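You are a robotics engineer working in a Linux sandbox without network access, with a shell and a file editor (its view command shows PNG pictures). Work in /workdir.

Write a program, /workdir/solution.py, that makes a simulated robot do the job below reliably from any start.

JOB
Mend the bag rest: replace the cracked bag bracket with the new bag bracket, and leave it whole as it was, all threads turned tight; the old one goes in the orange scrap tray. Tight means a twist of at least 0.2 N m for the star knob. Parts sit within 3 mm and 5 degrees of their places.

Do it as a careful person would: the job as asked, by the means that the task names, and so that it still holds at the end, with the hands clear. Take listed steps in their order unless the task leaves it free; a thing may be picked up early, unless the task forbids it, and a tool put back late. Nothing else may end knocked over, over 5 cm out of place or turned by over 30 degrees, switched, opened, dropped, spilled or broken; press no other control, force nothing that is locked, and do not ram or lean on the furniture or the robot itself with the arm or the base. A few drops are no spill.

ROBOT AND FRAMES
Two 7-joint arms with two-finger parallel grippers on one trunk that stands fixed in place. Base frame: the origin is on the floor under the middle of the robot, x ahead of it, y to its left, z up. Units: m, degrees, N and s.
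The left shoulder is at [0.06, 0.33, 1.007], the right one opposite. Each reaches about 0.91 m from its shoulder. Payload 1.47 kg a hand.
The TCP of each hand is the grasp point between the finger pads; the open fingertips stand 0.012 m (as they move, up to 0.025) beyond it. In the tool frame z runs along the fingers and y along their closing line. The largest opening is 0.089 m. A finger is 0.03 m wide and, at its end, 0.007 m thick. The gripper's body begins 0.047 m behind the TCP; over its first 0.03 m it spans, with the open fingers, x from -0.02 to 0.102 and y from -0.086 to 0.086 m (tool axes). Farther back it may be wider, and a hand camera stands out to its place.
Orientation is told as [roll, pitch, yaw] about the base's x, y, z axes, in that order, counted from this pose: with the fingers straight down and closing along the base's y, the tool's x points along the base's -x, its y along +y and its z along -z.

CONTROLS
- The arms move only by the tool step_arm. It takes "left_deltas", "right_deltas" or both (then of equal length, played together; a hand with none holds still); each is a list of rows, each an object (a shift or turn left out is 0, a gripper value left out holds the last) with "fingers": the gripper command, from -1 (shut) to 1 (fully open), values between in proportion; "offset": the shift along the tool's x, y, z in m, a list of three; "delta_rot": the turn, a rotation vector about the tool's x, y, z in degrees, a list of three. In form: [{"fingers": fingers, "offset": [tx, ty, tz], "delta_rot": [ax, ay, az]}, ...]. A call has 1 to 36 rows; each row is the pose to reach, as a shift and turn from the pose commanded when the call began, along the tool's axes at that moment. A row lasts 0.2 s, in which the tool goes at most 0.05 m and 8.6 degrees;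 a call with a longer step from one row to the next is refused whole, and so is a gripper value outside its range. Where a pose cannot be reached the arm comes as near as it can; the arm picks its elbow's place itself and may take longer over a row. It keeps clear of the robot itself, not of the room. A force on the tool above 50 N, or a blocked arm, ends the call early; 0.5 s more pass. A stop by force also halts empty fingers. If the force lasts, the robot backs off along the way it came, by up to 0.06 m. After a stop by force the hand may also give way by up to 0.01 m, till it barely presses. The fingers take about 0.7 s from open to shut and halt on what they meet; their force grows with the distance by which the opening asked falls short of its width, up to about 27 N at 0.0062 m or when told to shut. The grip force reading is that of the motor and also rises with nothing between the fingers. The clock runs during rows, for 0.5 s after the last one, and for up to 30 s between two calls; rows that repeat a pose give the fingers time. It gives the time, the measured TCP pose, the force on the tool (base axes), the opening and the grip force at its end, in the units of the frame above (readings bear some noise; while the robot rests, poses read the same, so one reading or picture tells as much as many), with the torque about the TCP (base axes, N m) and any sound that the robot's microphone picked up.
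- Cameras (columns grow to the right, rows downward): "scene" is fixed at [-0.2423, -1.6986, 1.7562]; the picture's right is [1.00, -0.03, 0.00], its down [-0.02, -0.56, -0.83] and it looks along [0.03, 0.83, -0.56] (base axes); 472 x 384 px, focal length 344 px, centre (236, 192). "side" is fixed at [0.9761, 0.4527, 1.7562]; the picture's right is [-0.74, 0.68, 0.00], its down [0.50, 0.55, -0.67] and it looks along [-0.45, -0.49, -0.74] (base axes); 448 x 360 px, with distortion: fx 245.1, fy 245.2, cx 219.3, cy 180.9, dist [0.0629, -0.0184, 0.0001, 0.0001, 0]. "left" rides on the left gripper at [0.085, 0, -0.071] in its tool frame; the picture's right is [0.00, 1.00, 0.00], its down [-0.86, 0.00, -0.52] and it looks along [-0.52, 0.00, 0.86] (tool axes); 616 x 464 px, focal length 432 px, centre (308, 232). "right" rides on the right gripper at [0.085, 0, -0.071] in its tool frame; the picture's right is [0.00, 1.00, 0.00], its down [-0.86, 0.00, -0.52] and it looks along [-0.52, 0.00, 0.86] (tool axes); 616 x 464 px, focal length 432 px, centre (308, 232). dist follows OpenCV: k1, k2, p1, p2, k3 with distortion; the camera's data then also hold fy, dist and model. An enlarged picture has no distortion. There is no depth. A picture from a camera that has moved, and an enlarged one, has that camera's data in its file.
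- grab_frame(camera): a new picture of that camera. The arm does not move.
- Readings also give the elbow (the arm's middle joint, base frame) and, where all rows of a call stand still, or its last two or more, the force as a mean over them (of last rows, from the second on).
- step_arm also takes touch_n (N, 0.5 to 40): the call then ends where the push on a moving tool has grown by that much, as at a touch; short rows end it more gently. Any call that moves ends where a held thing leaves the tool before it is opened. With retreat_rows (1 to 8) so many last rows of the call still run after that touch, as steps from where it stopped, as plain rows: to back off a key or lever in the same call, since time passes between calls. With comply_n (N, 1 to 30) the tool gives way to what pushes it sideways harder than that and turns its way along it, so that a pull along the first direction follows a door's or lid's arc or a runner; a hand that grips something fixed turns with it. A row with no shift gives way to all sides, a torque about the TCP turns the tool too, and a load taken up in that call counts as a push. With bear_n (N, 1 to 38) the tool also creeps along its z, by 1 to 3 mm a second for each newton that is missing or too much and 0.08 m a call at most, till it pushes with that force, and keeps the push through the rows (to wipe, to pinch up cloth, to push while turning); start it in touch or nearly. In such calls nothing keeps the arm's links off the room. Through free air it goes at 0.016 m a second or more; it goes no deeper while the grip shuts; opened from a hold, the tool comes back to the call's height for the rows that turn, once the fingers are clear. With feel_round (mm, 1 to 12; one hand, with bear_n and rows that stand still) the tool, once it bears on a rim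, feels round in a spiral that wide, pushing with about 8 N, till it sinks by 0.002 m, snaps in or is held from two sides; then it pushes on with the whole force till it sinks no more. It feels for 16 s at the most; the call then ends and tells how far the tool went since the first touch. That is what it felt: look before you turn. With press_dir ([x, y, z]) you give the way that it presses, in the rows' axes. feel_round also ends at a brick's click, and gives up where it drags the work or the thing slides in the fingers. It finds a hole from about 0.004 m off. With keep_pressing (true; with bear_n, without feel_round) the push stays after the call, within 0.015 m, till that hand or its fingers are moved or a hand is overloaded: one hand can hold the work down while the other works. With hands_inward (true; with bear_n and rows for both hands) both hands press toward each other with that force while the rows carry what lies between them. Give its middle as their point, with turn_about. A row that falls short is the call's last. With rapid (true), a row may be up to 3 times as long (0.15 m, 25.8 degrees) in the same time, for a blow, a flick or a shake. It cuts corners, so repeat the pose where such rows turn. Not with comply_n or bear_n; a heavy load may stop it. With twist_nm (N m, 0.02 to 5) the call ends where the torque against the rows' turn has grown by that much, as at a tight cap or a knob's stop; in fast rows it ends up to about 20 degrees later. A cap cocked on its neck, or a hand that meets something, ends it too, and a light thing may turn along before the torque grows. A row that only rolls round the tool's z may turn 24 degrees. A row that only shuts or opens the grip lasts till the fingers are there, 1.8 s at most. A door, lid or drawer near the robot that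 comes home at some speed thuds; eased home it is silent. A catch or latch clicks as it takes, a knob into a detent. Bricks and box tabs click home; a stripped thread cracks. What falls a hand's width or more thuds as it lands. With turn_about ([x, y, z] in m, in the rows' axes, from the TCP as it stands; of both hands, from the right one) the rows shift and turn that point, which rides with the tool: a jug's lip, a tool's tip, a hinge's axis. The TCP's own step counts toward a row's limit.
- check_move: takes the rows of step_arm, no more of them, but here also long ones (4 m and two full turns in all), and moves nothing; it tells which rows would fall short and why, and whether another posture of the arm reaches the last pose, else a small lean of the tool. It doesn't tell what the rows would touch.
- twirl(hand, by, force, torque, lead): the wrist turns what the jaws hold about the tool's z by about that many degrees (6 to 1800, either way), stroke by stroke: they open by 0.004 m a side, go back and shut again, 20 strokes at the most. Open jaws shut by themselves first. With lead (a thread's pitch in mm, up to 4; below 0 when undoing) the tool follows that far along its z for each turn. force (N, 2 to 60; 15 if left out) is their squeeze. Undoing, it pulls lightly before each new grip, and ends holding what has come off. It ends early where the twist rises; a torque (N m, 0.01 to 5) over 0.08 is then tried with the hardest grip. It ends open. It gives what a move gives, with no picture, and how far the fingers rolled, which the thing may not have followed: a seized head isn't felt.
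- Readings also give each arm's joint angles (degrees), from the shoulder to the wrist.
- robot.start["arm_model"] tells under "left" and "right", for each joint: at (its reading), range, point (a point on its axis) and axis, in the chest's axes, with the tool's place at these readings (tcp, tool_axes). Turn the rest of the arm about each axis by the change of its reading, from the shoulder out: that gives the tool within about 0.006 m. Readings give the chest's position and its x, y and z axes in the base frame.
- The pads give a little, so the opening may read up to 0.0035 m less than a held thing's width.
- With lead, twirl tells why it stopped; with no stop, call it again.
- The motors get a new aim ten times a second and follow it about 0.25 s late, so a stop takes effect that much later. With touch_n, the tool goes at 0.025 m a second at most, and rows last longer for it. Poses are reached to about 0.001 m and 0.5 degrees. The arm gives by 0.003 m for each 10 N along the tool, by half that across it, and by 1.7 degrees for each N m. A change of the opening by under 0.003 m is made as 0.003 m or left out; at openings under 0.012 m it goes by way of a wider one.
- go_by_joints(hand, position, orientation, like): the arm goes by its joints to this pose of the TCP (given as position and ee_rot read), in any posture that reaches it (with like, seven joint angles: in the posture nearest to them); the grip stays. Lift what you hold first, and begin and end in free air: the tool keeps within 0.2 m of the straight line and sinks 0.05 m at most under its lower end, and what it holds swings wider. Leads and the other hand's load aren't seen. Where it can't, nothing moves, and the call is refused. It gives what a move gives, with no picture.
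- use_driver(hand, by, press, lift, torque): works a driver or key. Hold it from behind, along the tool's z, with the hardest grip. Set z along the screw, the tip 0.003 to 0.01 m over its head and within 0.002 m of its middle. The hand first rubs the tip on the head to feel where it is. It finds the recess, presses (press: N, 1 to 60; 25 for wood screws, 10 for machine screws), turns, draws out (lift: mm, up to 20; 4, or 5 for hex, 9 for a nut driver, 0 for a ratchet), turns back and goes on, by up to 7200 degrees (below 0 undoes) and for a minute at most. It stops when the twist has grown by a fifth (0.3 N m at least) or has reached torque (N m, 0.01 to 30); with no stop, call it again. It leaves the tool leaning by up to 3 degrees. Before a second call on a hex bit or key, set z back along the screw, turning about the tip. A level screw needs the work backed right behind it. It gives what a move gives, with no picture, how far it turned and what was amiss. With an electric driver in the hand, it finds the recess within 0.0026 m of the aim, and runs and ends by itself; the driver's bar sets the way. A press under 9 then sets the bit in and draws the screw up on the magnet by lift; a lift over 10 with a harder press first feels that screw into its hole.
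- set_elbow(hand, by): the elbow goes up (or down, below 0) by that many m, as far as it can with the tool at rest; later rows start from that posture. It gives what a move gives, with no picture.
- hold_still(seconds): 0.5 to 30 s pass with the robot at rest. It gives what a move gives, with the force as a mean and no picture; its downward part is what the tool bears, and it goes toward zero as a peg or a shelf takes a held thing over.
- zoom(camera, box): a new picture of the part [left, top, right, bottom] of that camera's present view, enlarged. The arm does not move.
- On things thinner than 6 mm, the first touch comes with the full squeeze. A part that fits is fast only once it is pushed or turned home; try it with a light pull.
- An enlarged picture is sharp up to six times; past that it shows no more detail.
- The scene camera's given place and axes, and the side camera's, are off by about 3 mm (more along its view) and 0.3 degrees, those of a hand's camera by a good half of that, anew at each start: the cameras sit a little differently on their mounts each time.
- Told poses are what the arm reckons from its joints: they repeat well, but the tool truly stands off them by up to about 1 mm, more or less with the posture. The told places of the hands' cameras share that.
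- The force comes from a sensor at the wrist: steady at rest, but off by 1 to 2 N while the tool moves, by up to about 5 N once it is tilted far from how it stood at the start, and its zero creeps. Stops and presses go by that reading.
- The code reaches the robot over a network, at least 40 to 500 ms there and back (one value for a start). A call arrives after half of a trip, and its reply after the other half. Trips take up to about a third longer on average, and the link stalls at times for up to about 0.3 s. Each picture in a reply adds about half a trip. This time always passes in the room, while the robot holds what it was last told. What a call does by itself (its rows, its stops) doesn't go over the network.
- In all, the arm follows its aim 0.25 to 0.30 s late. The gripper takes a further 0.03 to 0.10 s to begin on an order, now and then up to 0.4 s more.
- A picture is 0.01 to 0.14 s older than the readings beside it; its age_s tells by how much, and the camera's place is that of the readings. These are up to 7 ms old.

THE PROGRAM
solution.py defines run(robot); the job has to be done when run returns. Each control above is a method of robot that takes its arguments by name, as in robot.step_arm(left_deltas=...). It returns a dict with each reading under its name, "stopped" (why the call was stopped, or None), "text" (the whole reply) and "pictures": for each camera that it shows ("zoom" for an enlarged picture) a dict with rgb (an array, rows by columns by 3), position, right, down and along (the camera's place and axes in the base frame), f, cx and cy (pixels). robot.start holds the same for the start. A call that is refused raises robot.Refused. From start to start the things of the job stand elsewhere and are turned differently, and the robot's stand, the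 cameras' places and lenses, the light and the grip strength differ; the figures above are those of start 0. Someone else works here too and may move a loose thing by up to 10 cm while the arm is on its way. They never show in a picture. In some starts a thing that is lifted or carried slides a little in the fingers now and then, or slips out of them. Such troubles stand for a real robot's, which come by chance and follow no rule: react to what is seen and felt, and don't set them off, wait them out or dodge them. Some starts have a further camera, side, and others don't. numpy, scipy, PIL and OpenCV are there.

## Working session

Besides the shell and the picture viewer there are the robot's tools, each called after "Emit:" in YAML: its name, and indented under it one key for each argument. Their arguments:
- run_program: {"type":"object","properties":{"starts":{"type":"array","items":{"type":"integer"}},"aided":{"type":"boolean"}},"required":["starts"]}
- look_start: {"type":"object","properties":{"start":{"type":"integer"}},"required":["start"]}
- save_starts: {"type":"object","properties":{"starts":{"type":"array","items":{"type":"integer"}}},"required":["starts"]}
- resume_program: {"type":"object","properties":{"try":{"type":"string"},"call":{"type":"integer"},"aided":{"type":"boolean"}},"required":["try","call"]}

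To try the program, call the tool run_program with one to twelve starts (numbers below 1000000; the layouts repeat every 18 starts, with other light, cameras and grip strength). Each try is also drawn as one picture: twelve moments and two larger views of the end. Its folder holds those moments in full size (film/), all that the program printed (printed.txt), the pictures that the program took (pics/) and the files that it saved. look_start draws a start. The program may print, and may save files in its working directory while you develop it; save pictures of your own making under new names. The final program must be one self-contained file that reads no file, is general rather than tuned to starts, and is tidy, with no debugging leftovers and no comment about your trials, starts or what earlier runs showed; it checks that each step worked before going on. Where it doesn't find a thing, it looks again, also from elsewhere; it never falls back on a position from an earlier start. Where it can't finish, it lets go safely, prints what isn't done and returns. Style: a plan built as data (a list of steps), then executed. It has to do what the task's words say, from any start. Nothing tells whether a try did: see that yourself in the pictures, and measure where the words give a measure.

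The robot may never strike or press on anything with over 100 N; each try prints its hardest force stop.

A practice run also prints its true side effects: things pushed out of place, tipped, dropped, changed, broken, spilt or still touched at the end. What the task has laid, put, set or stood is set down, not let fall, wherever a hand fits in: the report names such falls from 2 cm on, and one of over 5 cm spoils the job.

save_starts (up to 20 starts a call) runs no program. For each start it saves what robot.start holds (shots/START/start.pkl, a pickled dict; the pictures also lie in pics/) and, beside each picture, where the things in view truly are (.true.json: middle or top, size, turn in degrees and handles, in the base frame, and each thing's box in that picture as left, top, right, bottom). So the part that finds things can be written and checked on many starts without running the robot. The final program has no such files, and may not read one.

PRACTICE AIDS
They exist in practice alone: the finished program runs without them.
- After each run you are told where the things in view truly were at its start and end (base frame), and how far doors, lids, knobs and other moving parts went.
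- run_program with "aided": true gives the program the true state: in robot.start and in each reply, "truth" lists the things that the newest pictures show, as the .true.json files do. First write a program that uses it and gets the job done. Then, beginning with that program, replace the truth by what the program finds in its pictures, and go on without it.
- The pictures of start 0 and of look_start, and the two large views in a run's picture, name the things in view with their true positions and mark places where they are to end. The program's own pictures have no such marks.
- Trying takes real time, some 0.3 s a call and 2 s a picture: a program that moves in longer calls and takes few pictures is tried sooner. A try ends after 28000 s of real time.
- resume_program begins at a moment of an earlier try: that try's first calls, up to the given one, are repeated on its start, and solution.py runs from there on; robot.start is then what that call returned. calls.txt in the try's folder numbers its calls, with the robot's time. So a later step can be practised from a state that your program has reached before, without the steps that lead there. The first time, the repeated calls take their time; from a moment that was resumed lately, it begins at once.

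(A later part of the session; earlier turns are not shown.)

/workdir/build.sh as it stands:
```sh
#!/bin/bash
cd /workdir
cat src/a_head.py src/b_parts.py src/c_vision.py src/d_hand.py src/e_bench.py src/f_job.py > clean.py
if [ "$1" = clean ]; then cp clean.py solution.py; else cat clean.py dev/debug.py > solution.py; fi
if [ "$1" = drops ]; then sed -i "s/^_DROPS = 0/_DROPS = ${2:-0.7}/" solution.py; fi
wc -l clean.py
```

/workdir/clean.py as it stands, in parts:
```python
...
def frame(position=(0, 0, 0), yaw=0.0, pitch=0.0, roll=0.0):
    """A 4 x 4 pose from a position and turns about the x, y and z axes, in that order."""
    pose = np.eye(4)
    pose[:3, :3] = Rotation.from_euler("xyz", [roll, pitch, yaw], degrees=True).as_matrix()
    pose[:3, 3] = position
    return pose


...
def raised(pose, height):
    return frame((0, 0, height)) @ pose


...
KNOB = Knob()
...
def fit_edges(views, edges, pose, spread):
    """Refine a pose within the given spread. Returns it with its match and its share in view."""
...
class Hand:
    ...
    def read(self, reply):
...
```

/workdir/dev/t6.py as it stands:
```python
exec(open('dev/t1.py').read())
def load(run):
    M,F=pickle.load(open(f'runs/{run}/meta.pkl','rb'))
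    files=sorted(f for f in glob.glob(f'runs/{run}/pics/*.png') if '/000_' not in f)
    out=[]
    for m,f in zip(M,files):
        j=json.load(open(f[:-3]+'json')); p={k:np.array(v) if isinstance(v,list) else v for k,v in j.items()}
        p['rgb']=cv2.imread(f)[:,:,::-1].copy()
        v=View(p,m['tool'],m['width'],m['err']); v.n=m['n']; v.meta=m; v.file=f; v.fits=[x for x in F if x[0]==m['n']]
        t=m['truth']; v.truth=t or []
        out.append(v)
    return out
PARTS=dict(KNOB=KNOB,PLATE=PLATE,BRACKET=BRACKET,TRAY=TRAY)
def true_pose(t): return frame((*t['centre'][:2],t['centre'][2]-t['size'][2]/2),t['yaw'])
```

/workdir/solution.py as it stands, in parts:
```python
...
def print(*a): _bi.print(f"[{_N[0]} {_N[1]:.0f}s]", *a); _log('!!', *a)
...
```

```bash
cd /workdir && sed -i 's|^wc -l clean.py|python -m pyflakes clean.py 2>/dev/null; python -c "import ast;ast.parse(open(\x27/workdir/solution.py\x27).read())"; wc -l clean.py|' build.sh && ./build.sh && head -20 dev/t1.py && cat > /tmp/k1.py <<'E'
exec(open('dev/t6.py').read())
for run in ['021_start47','021_start35','021_start41','021_start48','021_start52','021_start37']:
    out=[]
    for v in load(run):
        if v.meta['load']: continue
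        for t in v.truth:
            if t['name']=='star knob' and t['centre'][2]<0.76:
                T=true_pose(t); d=np.linalg.norm(T[:3,3]-v.camera[:3,3])
                if d<0.22:
                    f=fit_edges([v],KNOB.edges,raised(T,-0.0015),(0.003,0.003,0,0,0,2))
                    g=fit_edges([v],KNOB.edges,raised(T,0.0165)@frame(roll=180),(0.003,0.003,0,0,0,2))
                    if f[2]>0.8: out.append(f"{f[1]:.2f}/{g[1]:.2f}")
    print(run,' '.join(out[:14]))
E
python /tmp/k1.py
```

```text
1441 clean.py
import sys,time,pickle,json,glob; sys.path.insert(0,'dev')
exec(open('src/a_head.py').read()+open('src/b_parts.py').read()+open('src/c_vision.py').read())
from cam import pics
MOUNT=np.eye(4); MOUNT[:3]=np.column_stack([(0,1,0),(-.8555,0,-.5178),(-.5178,0,.8555),(0.085,0,-0.071)])
def view_of(p,w=0.089):
    T=np.eye(4); T[:3]=np.column_stack([p[k] for k in ("right","down","along","position")])
    return View(p,T@inverse(MOUNT),w,np.zeros(6))
def draw(v,fits,extra=None,g=0.6):
    im=(255*(v.raw/255.)**g).astype(np.uint8).copy()
    im[v.clear==0,2]=90
    if extra is not None: im[extra,1]=np.minimum(255,im[extra,1].astype(int)+60)
    for part,pose in fits:
        for a,b in v.project(placed(pose,part.edges.ends)):
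            cv2.line(im,tuple((a*16).astype(int)),tuple((b*16).astype(int)),(255,0,255),1,cv2.LINE_AA,4)
        if part is KNOB:
            cv2.polylines(im,[cv2.convexHull((v.project(placed(pose,KNOB.hull))*16).astype(np.int32))],True,(0,255,255),1,cv2.LINE_AA,4)
    return im
def save(ims,cols,out='/tmp/m.png',s=1):
    ims=[cv2.resize(i,None,fx=s,fy=s,interpolation=cv2.INTER_AREA) for i in ims]
    while len(ims)%cols: ims.append(ims[0]*0)
021_start47 0.72/0.58 0.73/0.59 0.71/0.58
021_start35 0.70/0.55 0.72/0.61 0.70/0.58 0.72/0.60 0.72/0.59
021_start41 0.71/0.58 0.72/0.59 0.69/0.55 0.72/0.60 0.74/0.61
021_start48 0.70/0.61 0.69/0.60 0.72/0.62 0.71/0.64 0.72/0.62 0.71/0.59
021_start52 0.70/0.56 0.72/0.57 0.74/0.57 0.73/0.59 0.74/0.60 0.76/0.61
021_start37 0.71/0.57 0.72/0.58 0.74/0.59 0.74/0.59 0.71/0.57
```

```bash
cd /workdir && ./build.sh drops 0.7
```

```text
1441 clean.py
```

Emit:
run_program:
  starts: [47,36,40,37]
  aided: true

```text
start 47: the program ran to its end; ended at 672 s after 267 calls; force stops 0; side effects: bb knob1 on the floor; picture: runs/022_start47/film.png
truly, at the start (base frame, m): new bag bracket middle [0.646, -0.316, 0.765], turned 141.0 degrees; clamp plate middle [0.68, -0.075, 0.802], turned -90.0 degrees; star knob middle [0.68, -0.041, 0.815], turned -90.0 degrees; star knob middle [0.68, -0.109, 0.815], turned -90.0 degrees; cracked bag bracket middle [0.68, -0.075, 0.807], turned -90.0 degrees; scrap top [0.728, 0.161, 0.744], turned -2.0 degrees; green plug middle [0.547, -0.454, 0.746], turned 0.0 degrees; yellow plug middle [0.596, -0.46, 0.746], turned 180.0 degrees; red plug middle [0.635, -0.439, 0.746], turned 0.0 degrees; blue plug middle [0.679, -0.434, 0.746], turned 0.0 degrees; green grinding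 wheel middle [0.65, 0.285, 0.78], turned -90.0 degrees; round wooden prop middle [0.65, 0.285, 0.755], turned -90.0 degrees; reducing bush middle [0.57, 0.375, 0.749], turned -90.0 degrees; orange scrap tray middle [0.728, 0.161, 0.755], turned -2.0 degrees; brass hand nut middle [0.645, 0.388, 0.748], turned -90.0 degrees
truly, at the end (base frame, m): new bag bracket middle [0.646, -0.316, 0.765], turned 141.0 degrees; clamp plate middle [0.68, -0.075, 0.802], turned -90.0 degrees; star knob middle [0.68, -0.041, 0.815], turned -90.0 degrees; star knob middle [0.723, -0.133, 0.009], turned 56.0 degrees; cracked bag bracket middle [0.68, -0.075, 0.807], turned -90.0 degrees; scrap top [0.728, 0.161, 0.744], turned -2.0 degrees; reducing bush middle [0.57, 0.375, 0.749], turned -90.0 degrees; green plug middle [0.547, -0.454, 0.746], turned 0.0 degrees; paper blotter middle [0.585, 0.46, 0.758], turned -90.0 degrees; green grinding wheel middle [0.65, 0.285, 0.78], turned -90.0 degrees; yellow plug middle [0.596, -0.46, 0.746], turned 180.0 degrees; brass hand nut middle [0.645, 0.388, 0.748], turned -90.0 degrees; blotter rest middle [0.585, 0.505, 0.751], turned -90.0 degrees; round wooden prop middle [0.65, 0.285, 0.755], turned -90.0 degrees; red plug middle [0.635, -0.439, 0.746], turned 0.0 degrees; paper blotter middle [0.585, 0.55, 0.758], turned -90.0 degrees
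[18 42s] Trouble (measure the rest): the right hand did not arrive (out of reach)
[70 193s] Trouble (unscrew the first knob): the first knob left the fingers
[119 311s] Trouble (unscrew the first knob): the first knob is not to be seen
[167 428s] Trouble (unscrew the first knob): the first knob is not to be seen
[215 546s] Trouble (unscrew the first knob): the first knob is not to be seen
[263 663s] Trouble (unscrew the first knob): the first knob is not to be seen
[265 667s] Not done: unscrew the first knob; unscrew the second knob; lift off the clamp plate; lay the cracked bracket in the scrap tray; fit the new bracket; put the clamp plate back; screw the first knob tight; screw the second knob tight
[267 671s] cpu 39

start 36: the program ran to its end; ended at 2206 s after 822 calls; force stops 0; side effects: none; picture: runs/022_start36/film.png
truly, at the start (base frame, m): new bag bracket middle [0.675, -0.178, 0.765], turned 13.0 degrees; clamp plate middle [0.68, 0.025, 0.802], turned -90.0 degrees; star knob middle [0.68, 0.059, 0.815], turned -90.0 degrees; star knob middle [0.68, -0.009, 0.815], turned -90.0 degrees; cracked bag bracket middle [0.68, 0.025, 0.807], turned -90.0 degrees; scrap top [0.676, 0.224, 0.744], turned 3.0 degrees; green plug middle [0.547, -0.354, 0.746], turned 0.0 degrees; yellow plug middle [0.597, -0.36, 0.746], turned 180.0 degrees; red plug middle [0.635, -0.339, 0.746], turned 0.0 degrees; blue plug middle [0.679, -0.334, 0.746], turned 0.0 degrees
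truly, at the end (base frame, m): new bag bracket middle [0.68, 0.024, 0.807], turned 90.0 degrees; clamp plate middle [0.68, 0.024, 0.802], turned -90.0 degrees; star knob middle [0.582, 0.047, 0.749], turned -93.0 degrees; star knob middle [0.631, -0.304, 0.752], turned -74.0 degrees; cracked bag bracket middle [0.678, 0.224, 0.769], turned 2.0 degrees; scrap top [0.676, 0.224, 0.744], turned 3.0 degrees; green plug middle [0.547, -0.354, 0.746], turned 0.0 degrees; yellow plug middle [0.597, -0.36, 0.746], turned 180.0 degrees; green grinding wheel middle [0.65, 0.385, 0.78], turned -90.0 degrees; reducing bush middle [0.57, 0.475, 0.749], turned -90.0 degrees; red plug middle [0.635, -0.339, 0.746], turned 0.0 degrees; paper blotter middle [0.585, 0.56, 0.758], turned -90.0 degrees; brass hand nut middle [0.645, 0.488, 0.748], turned -90.0 degrees; blue plug middle [0.679, -0.334, 0.746], turned 0.0 degrees; orange scrap tray middle [0.676, 0.224, 0.755], turned 3.0 degrees; blotter rest middle [0.585, 0.605, 0.751], turned -90.0 degrees
[55 134s] Trouble (unscrew the first knob): the first knob left the fingers
[100 262s] Trouble (lift off the clamp plate): the clamp plate left the fingers
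[127 344s] Trouble (lay the cracked bracket in the scrap tray): the cracked bracket left the fingers
[167 454s] Trouble (fit the new bracket): the new bracket left the fingers
[224 584s] Trouble (put the clamp plate back): the fingers met something on their way round the clamp plate
[247 654s] Trouble (put the clamp plate back): the fingers met something on their way round the clamp plate
[292 751s] Trouble (put the clamp plate back): the clamp plate left the fingers
[350 868s] Trouble (screw the first knob tight): the first knob left the fingers
[481 1231s] Trouble (screw the first knob tight): the first knob does not stay in one place
[593 1552s] Trouble (screw the first knob tight): the first knob does not stay in one place
[706 1873s] Trouble (screw the first knob tight): the first knob does not stay in one place
[818 2190s] Trouble (screw the first knob tight): the first knob does not stay in one place
[820 2196s] Not done: screw the first knob tight; screw the second knob tight
[822 2206s] cpu 392

start 40: the program ran to its end; ended at 1059 s after 353 calls; force stops 0; side effects: none; picture: runs/022_start40/film.png
truly, at the start (base frame, m): new bag bracket middle [0.577, -0.07, 0.765], turned 100.0 degrees; clamp plate middle [0.68, -0.075, 0.802], turned -90.0 degrees; star knob middle [0.68, -0.041, 0.815], turned -90.0 degrees; star knob middle [0.68, -0.109, 0.815], turned -90.0 degrees; cracked bag bracket middle [0.68, -0.075, 0.807], turned -90.0 degrees; scrap top [0.662, 0.114, 0.744], turned 5.0 degrees; green plug middle [0.547, -0.454, 0.746], turned 0.0 degrees; yellow plug middle [0.596, -0.46, 0.746], turned 180.0 degrees; red plug middle [0.635, -0.439, 0.746], turned 0.0 degrees
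truly, at the end (base frame, m): 
[81 231s] Trouble (unscrew the second knob): the second knob left the fingers
[117 310s] Trouble (lift off the clamp plate): the clamp plate left the fingers
[136 373s] Trouble (lift off the clamp plate): the fingers shut to 0.000 m, not on the clamp plate
[156 440s] Trouble (lift off the clamp plate): the fingers met something on their way round the clamp plate
[175 506s] Trouble (lift off the clamp plate): the fingers met something on their way round the clamp plate
[213 613s] Trouble (fit the new bracket): the new bracket left the fingers
[273 802s] Trouble (put the clamp plate back): the fingers met something on their way round the clamp plate
[293 864s] Trouble (put the clamp plate back): the fingers met something on their way round the clamp plate
[312 927s] Trouble (put the clamp plate back): the fingers shut to 0.000 m, not on the clamp plate
[330 988s] Trouble (put the clamp plate back): the fingers met something on their way round the clamp plate
[348 1047s] Trouble (put the clamp plate back): the fingers met something on their way round the clamp plate
[352 1054s] Not done: put the clamp plate back; screw the first knob tight; screw the second knob tight
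[353 1059s] cpu 285

start 37: the program ran to its end; ended at 531 s after 246 calls; force stops 0; side effects: bb knob1 on the floor; picture: runs/022_start37/film.png
truly, at the start (base frame, m): new bag bracket middle [0.705, -0.345, 0.765], turned 168.0 degrees; clamp plate middle [0.73, -0.125, 0.802], turned -90.0 degrees; star knob middle [0.73, -0.091, 0.815], turned -90.0 degrees; star knob middle [0.73, -0.159, 0.815], turned -90.0 degrees; cracked bag bracket middle [0.73, -0.125, 0.807], turned -90.0 degrees; scrap top [0.71, 0.066, 0.744], turned -8.0 degrees; green grinding wheel middle [0.7, 0.235, 0.78], turned -90.0 degrees; reducing bush middle [0.62, 0.325, 0.749], turned -90.0 degrees; round wooden prop middle [0.7, 0.235, 0.755], turned -90.0 degrees; orange scrap tray middle [0.71, 0.066, 0.755], turned -8.0 degrees; brass hand nut middle [0.695, 0.338, 0.748], turned -90.0 degrees; paper blotter middle [0.635, 0.41, 0.758], turned -90.0 degrees
truly, at the end (base frame, m): new bag bracket middle [0.705, -0.345, 0.765], turned 168.0 degrees; clamp plate middle [0.73, -0.125, 0.802], turned -90.0 degrees; cracked bag bracket middle [0.73, -0.125, 0.807], turned -90.0 degrees; scrap top [0.71, 0.066, 0.744], turned -8.0 degrees; reducing bush middle [0.62, 0.325, 0.749], turned -90.0 degrees; paper blotter middle [0.635, 0.41, 0.758], turned -90.0 degrees; green plug middle [0.597, -0.504, 0.746], turned 0.0 degrees; blotter rest middle [0.635, 0.455, 0.751], turned -90.0 degrees; paper blotter middle [0.635, 0.5, 0.758], turned -90.0 degrees; green grinding wheel middle [0.7, 0.235, 0.78], turned -90.0 degrees; brass hand nut middle [0.695, 0.338, 0.748], turned -90.0 degrees; yellow plug middle [0.646, -0.511, 0.746], turned 180.0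 degrees; round wooden prop middle [0.7, 0.235, 0.755], turned -90.0 degrees; red plug middle [0.685, -0.489, 0.746], turned 0.0 degrees
[44 114s] Trouble (unscrew the first knob): the first knob left the fingers
[94 220s] Trouble (unscrew the first knob): the first knob is not to be seen
[144 322s] Trouble (unscrew the first knob): the first knob is not to be seen
[193 424s] Trouble (unscrew the first knob): the first knob is not to be seen
[242 525s] Trouble (unscrew the first knob): the first knob is not to be seen
[244 527s] Not done: unscrew the first knob; unscrew the second knob; lift off the clamp plate; lay the cracked bracket in the scrap tray; fit the new bracket; put the clamp plate back; screw the first knob tight; screw the second knob tight
[246 531s] cpu 38
```

```bash
cd /workdir && ls && wc -l src/* && cat build.sh && cat src/a_head.py src/b_parts.py
```

```text
build.sh
clean.py
dev
mont.py
pics
runs
shots
solution.py
src
start0
tab.py
  117 src/a_head.py
  165 src/b_parts.py
  241 src/c_vision.py
  163 src/d_hand.py
   98 src/e_bench.py
  657 src/f_job.py
 1441 total
#!/bin/bash
cd /workdir
cat src/a_head.py src/b_parts.py src/c_vision.py src/d_hand.py src/e_bench.py src/f_job.py > clean.py
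if [ "$1" = clean ]; then cp clean.py solution.py; else cat clean.py dev/debug.py > solution.py; fi
if [ "$1" = drops ]; then sed -i "s/^_DROPS = 0/_DROPS = ${2:-0.7}/" solution.py; fi
python -m pyflakes clean.py 2>/dev/null; python -c "import ast;ast.parse(open('/workdir/solution.py').read())"; wc -l clean.py
"""Mend the bag rest: swap the cracked bag bracket for the new one.

The job is the list PLAN at the end of this file. Each step looks for its part with a hand
camera, moves it, and checks the result by sight, grip width, height or torque. A step that
goes wrong is begun again from what the cameras show. Units: m, degrees, N.
"""
import itertools
from dataclasses import dataclass

import cv2
import numpy as np
from scipy import ndimage
from scipy.optimize import least_squares
from scipy.spatial.transform import Rotation

# The bag rest. Heights are above the bench.
STUD_PITCH = 0.068
STUD_TOP = 0.080
BRACKET_SEAT, PLATE_SEAT, KNOB_SEAT = 0.042, 0.058, 0.066
THREAD_LEAD, THREAD_LENGTH = 0.001, 0.006
TIGHT, TIGHT_AIM = 0.2, 0.3
TRAY_FLOOR = 0.004

# The robot.
SHOULDER = (0.06, 0.33, 1.007)
ARM_LENGTH, WRIST_BACK, WRIST_ASIDE = 0.649, 0.247, 0.076
ROLL_RANGE = (27.0, 337.0)      # the tool's yaw, counted from the arm's own bearing
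ELBOW_UP = (20, -10, -10, 115, 0, 78)   # the first six joints, with the hand drawn in
FULL_OPEN = 0.089
FINGER_HALF = 0.015
FINGER_ROOM = 0.010             # left on each side of a part as the fingers come down round it
SIDE_GIVE = 0.00015             # m for each N across the tool
MAX_LEAN = 55                   # of the tool, to stand a toppled part up again
STILL = (0, 0, 0)

# Places for the hands, with y counted toward each hand's own side.
HOME = (0.42, 0.35, 1.05)
LOOKOUTS = ((0.545, 0.17, 1.11), (0.62, 0.24, 1.07), (0.46, 0.17, 1.13), (0.55, 0.36, 1.11))
TRIES, STROKES = 5, 12


class Mishap(Exception):
    """Something did not go as planned; the step may be tried again."""


# ---------------------------------------------------------------- frames

def frame(position=(0, 0, 0), yaw=0.0, pitch=0.0, roll=0.0):
    """A 4 x 4 pose from a position and turns about the x, y and z axes, in that order."""
    pose = np.eye(4)
    pose[:3, :3] = Rotation.from_euler("xyz", [roll, pitch, yaw], degrees=True).as_matrix()
    pose[:3, 3] = position
    return pose


FINGERS_DOWN = np.diag([-1.0, 1.0, -1.0, 1.0])
inverse = np.linalg.inv


def raised(pose, height):
    return frame((0, 0, height)) @ pose


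def placed(pose, points):
    """Points of a part's own frame in the frame that its pose is given in."""
    return np.asarray(points, float) @ pose[:3, :3].T + pose[:3, 3]


def nudged(pose, changes):
    """The pose after each change: a shift and a rotation vector in its own axes."""
    changes = np.atleast_2d(changes)
    steps = np.tile(np.eye(4), (len(changes), 1, 1))
    steps[:, :3, 3] = changes[:, :3]
    steps[:, :3, :3] = Rotation.from_rotvec(changes[:, 3:], degrees=True).as_matrix()
    return pose @ steps


def change(start, end):
    """The shift and the rotation vector, in a pose's own axes, that lead to another pose."""
    step = inverse(start) @ end
    return np.append(step[:3, 3], Rotation.from_matrix(step[:3, :3]).as_rotvec(degrees=True))


def heading(pose):
    return np.degrees(np.arctan2(pose[1, 0], pose[0, 0]))


def angles(tool):
    """A tool pose's roll, pitch and yaw, as the robot tells them."""
    return Rotation.from_matrix((tool @ FINGERS_DOWN)[:3, :3]).as_euler("xyz", degrees=True)


def tilt(pose):
    return np.degrees(np.arccos(np.clip(pose[2, 2], -1, 1)))


def apart(one, other):
    return np.linalg.norm(one[:3, 3] - other[:3, 3])


def wrapped(angle, period=360.0):
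    return (angle + period / 2) % period - period / 2


def grid(*axes):
    return np.stack(np.meshgrid(*axes, indexing="ij"), -1).reshape(-1, len(axes))


def span(low, high, step):
    return np.linspace(low, high, max(2, int(np.ceil((high - low) / step)) + 1))


def ring(radius, height, count):
    angles = np.arange(count) * 2 * np.pi / count
    return np.stack([radius * np.cos(angles), radius * np.sin(angles), np.full(count, height)], 1)


# ---------------------------------------------------------------- shapes

class Edges:
    """A part's edges as short segments, each with its two faces' normals and a weight."""

    def __init__(self, channel):
        self.channel = channel
        self.ends, self.normals = np.zeros((0, 2, 3)), np.zeros((0, 2, 3))
        self.outline, self.inner = np.zeros(0), np.zeros(0)

    def add(self, start, end, normals, outline, inner, step=1.0):
        """An edge weighs `outline` where one of its faces is seen and `inner` where both are."""
        count = max(1, round(np.linalg.norm(np.subtract(end, start)) / step))
        points = np.linspace(start, end, count + 1)
        self.ends = np.concatenate([self.ends, np.stack([points[:-1], points[1:]], 1)])
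        self.normals = np.concatenate([self.normals, np.tile(normals, (count, 1, 1))])
        self.outline = np.append(self.outline, np.full(count, outline))
        self.inner = np.append(self.inner, np.full(count, inner))

    def add_hole(self, centre, radius, facing=1, count=8):
        rim = centre + ring(radius * (1 + 3.3 / count ** 2), 0, count)
        for start, end in zip(rim, np.roll(rim, -1, 0)):
            self.add(start, end, [(0, 0, facing)] * 2, 1, 1)


class Prism:
    """A part with one side profile all across its width. Its origin is the middle of its foot."""

    turns = (0, 180)

    def __init__(self, half_profile, width, step=1.0, channel="grey", inner=0.5, holes=False):
        half = np.array(half_profile, float)
        profile = np.concatenate([half, half[::-1] * (-1, 1)])
        self.length, self.width, self.height = 2 * half[:, 0].max(), width, half[:, 1].max()
        self.middle_height = half[-1, 1]
        following = np.roll(profile, -1, 0)
        run = following - profile
        normals = np.stack([run[:, 1], 0 * run[:, 0], -run[:, 0]], 1)
        self.edges, points = Edges(channel), []
        for k, ((x0, z0), (x1, z1)) in enumerate(zip(profile, following)):
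            for y in (-width / 2, width / 2):
                self.edges.add((x0, y, z0), (x1, y, z1), [normals[k], (0, y, 0)], 1, inner, step)
            self.edges.add((x0, -width / 2, z0), (x0, width / 2, z0),
                           [normals[k - 1], normals[k]], 1.5, inner, step)
            for share, y in grid(span(0, 1, 0.004 / np.hypot(*run[k])), span(-width / 2, width / 2, 0.004)):
                points.append((x0 + share * (x1 - x0), y, z0 + share * (z1 - z0)))
        self.points = np.array(points)
        for x in (-STUD_PITCH / 2, STUD_PITCH / 2) if holes else ():
            self.edges.add_hole((x, 0, self.middle_height), 0.0039)
            self.edges.add_hole((x, 0, 0), 0.0039, -1)


class Knob:
    """The star knob: a round body with seven ribs and a hole through its middle."""

    turns = tuple(range(0, 360, 30))
    width, length, height, middle_height, ribs = 0.026, 0.026, 0.018, 0.018, 7

    def __init__(self):
        self.hull = np.concatenate([ring(0.0115, 0, 21), ring(0.0132, self.height, 21)] + [
            placed(frame(yaw=aside), ring(radius - 0.00005 * abs(aside), height, self.ribs))
            for aside in (-6, 0, 6) for radius, height in ((0.0141, 0.004), (0.0147, 0.0167))])
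        self.points = np.concatenate([ring(r, z, 16) for r in (0.004, 0.009, 0.014) for z in (0, self.height)])
        self.hole, self.edges = Edges("gold"), Edges("gold")
        self.hole.add_hole((0, 0, self.height), 0.003, count=12)
        self.edges.add_hole((0, 0, self.height), 0.003)
        self.edges.add_hole((0, 0, 0), 0.003, -1)
        profile = np.array([(0, 0, 0), (0.0118, 0, 0), (0.0139, 0, 0.004), (0.0145, 0, 0.0167),
                            (0.0135, 0, self.height), (0, 0, self.height)])
        normals = np.cross((0, 1, 0), np.diff(profile, axis=0))
        for yaw, k in itertools.product(range(0, 360, 24), range(1, 5)):
            left, middle, right = (frame(yaw=yaw + aside) for aside in (-12, 0, 12))
            self.edges.add(placed(left, profile[k]), placed(right, profile[k]),
                           placed(middle, normals[k - 1:k + 1]), 1, k in (1, 4))
            if k < 3:
                self.edges.add(*placed(middle, profile[k:k + 2]),
                               [placed(left, normals[k]), placed(right, normals[k])], 1, 0, 0.006)


BRACKET = Prism([(0.068, 0), (0.098, 0.0135), (0.104, 0.047), (0.095, 0.050), (0.0905, 0.0255),
                 (0.068, 0.016)], 0.036, 0.018, holes=True)
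PLATE = Prism([(0.052, 0), (0.052, 0.008)], 0.024, 0.012, holes=True)
TRAY = Prism([(0.123, 0), (0.125, 0.030)], 0.100, 0.025, "orange", inner=1)
TRAY.points[(abs(TRAY.points[:, :2]) < (0.121, 0.047)).all(1), 2] = TRAY_FLOOR
REST_BAR = Prism([(0.113, 0), (0.113, BRACKET_SEAT)], 0.034)
REST_FOOT = Prism([(0.078, 0), (0.078, 0.011)], 0.096)
KNOB = Knob()


def middle(part, pose):
    return placed(pose, (0, 0, part.middle_height / 2))


def covers(part, pose, points):
    """Which points lie over or under a part."""
    return (abs(placed(inverse(pose), points)[..., :2]) < (part.length / 2, part.width / 2)).all(-1)


def fingertip(width):
    """How far the fingertips stand beyond the TCP at an opening."""
    return np.interp(width, (0, 0.026, 0.045, 0.06, FULL_OPEN), (0.0258, 0.0264, 0.0252, 0.0225, 0.0137))


def hand_points(width):
    """Points on the underside of the hand, in the tool frame."""
    half, across = width / 2, (-FINGER_HALF, 0, FINGER_HALF)
    finger = [(x, side * (half + y), z) for x in across for side in (-1, 1) for y, z in (
        (0, fingertip(width)), (0.007, fingertip(width)), (0.017, 0.008), (0.028, -0.02),
        (0.04, -0.035), (0.05, -0.047))]
    return np.concatenate([
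        finger,
        grid(span(-0.028, 0.028, 0.014), span(-0.052, 0.052, 0.014), [-0.047]),
        grid(span(0.042, 0.11, 0.014), span(-0.02, 0.02, 0.014), [-0.06]),
        grid((-0.06, -0.044), span(-0.03, 0.03, 0.015), [-0.082]),
        ring(0.055, -0.13, 16)])


def grip_pose(part, pitch=0, offset=0.0, lean=0):
    """The tool's pose in a part's frame: pitched and shifted along the part, leaning across it."""
    slope = np.radians(pitch)
    height = (0.22 * part.middle_height + fingertip(part.width) * np.cos(slope)
              + FINGER_HALF * abs(np.sin(slope)))
    lift = (part.width / 2 + FINGER_ROOM + 0.005) * abs(np.sin(np.radians(lean)))
    return frame((0, 0, lift), roll=lean) @ frame((offset, 0, height), pitch=pitch) @ FINGERS_DOWN




def level_grips(part, may_lean):
    """Grips for a part that stands upright: (cost, the tool's pose in the part's frame)."""
    for turn, pitch, shift, lean in itertools.product(
            part.turns, (0, 10, -10, 20, 30), (0, 0.07, -0.07, 0.14, -0.14, 0.22, -0.22)[:1 if part is KNOB else None],
            (0, 4, -4, 7, -7, 10, -10) if may_lean else (0,)):
        yield (abs(pitch) / 14 + 15 * abs(shift) + abs(lean) / 2,
               frame(yaw=turn) @ grip_pose(part, pitch, shift * part.length, lean))


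def askew_grips(part, pose):
    """Grips for a part that lies any way: (cost, the tool's pose in the part's frame)."""
    if part is KNOB:
        ways = grid(range(0, 360, 15), [0], range(-15, 165, 15), [0])
    else:
        ways = grid(part.turns, (0, 90, 180, 270), range(-45, 60, 15), np.arange(-2, 3) * 0.1 * part.length)
    for yaw, roll, pitch, offset in ways:
        side = frame((offset, 0, part.middle_height / 2), yaw, 0, roll) @ frame(pitch=pitch)
        slope = tilt(pose @ side)
        if slope < 48:
            grip = side @ FINGERS_DOWN
            reach = fingertip(gripped_width(part, inverse(grip))) + FINGER_HALF * np.sin(np.radians(slope)) / 2
            for cost, depth in ((0, 0.003), (0.4, -0.001)):
                yield cost + slope / 25 + 15 * abs(offset) + abs(pitch) / 50, grip @ frame((0, 0, depth - reach))


def gripped_width(part, held):
    """The opening of the fingers on a part that has a pose in the tool frame."""
    return part.middle_height if abs(held[1, 2]) > 0.7 else part.width


def slant(part, held, lean):
    """The pose nearest to upright in which a held part can meet the ground, the tool leaning no more than so far."""
    along = held[2, :3] * (part is KNOB, 1, 1) + (0, 1e-6, 0)
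    axis = np.cross(along, (0, 0, -1))
    excess = max(0, np.degrees(np.arctan2(np.linalg.norm(axis), -along[2])) - lean)
    pose = nudged(np.eye(4), [0, 0, 0, *(excess * axis / np.linalg.norm(axis))])[0]
    return frame(-middle(part, pose) * (1, 1, 0) - (0, 0, placed(pose, part.points)[:, 2].min())) @ pose
```

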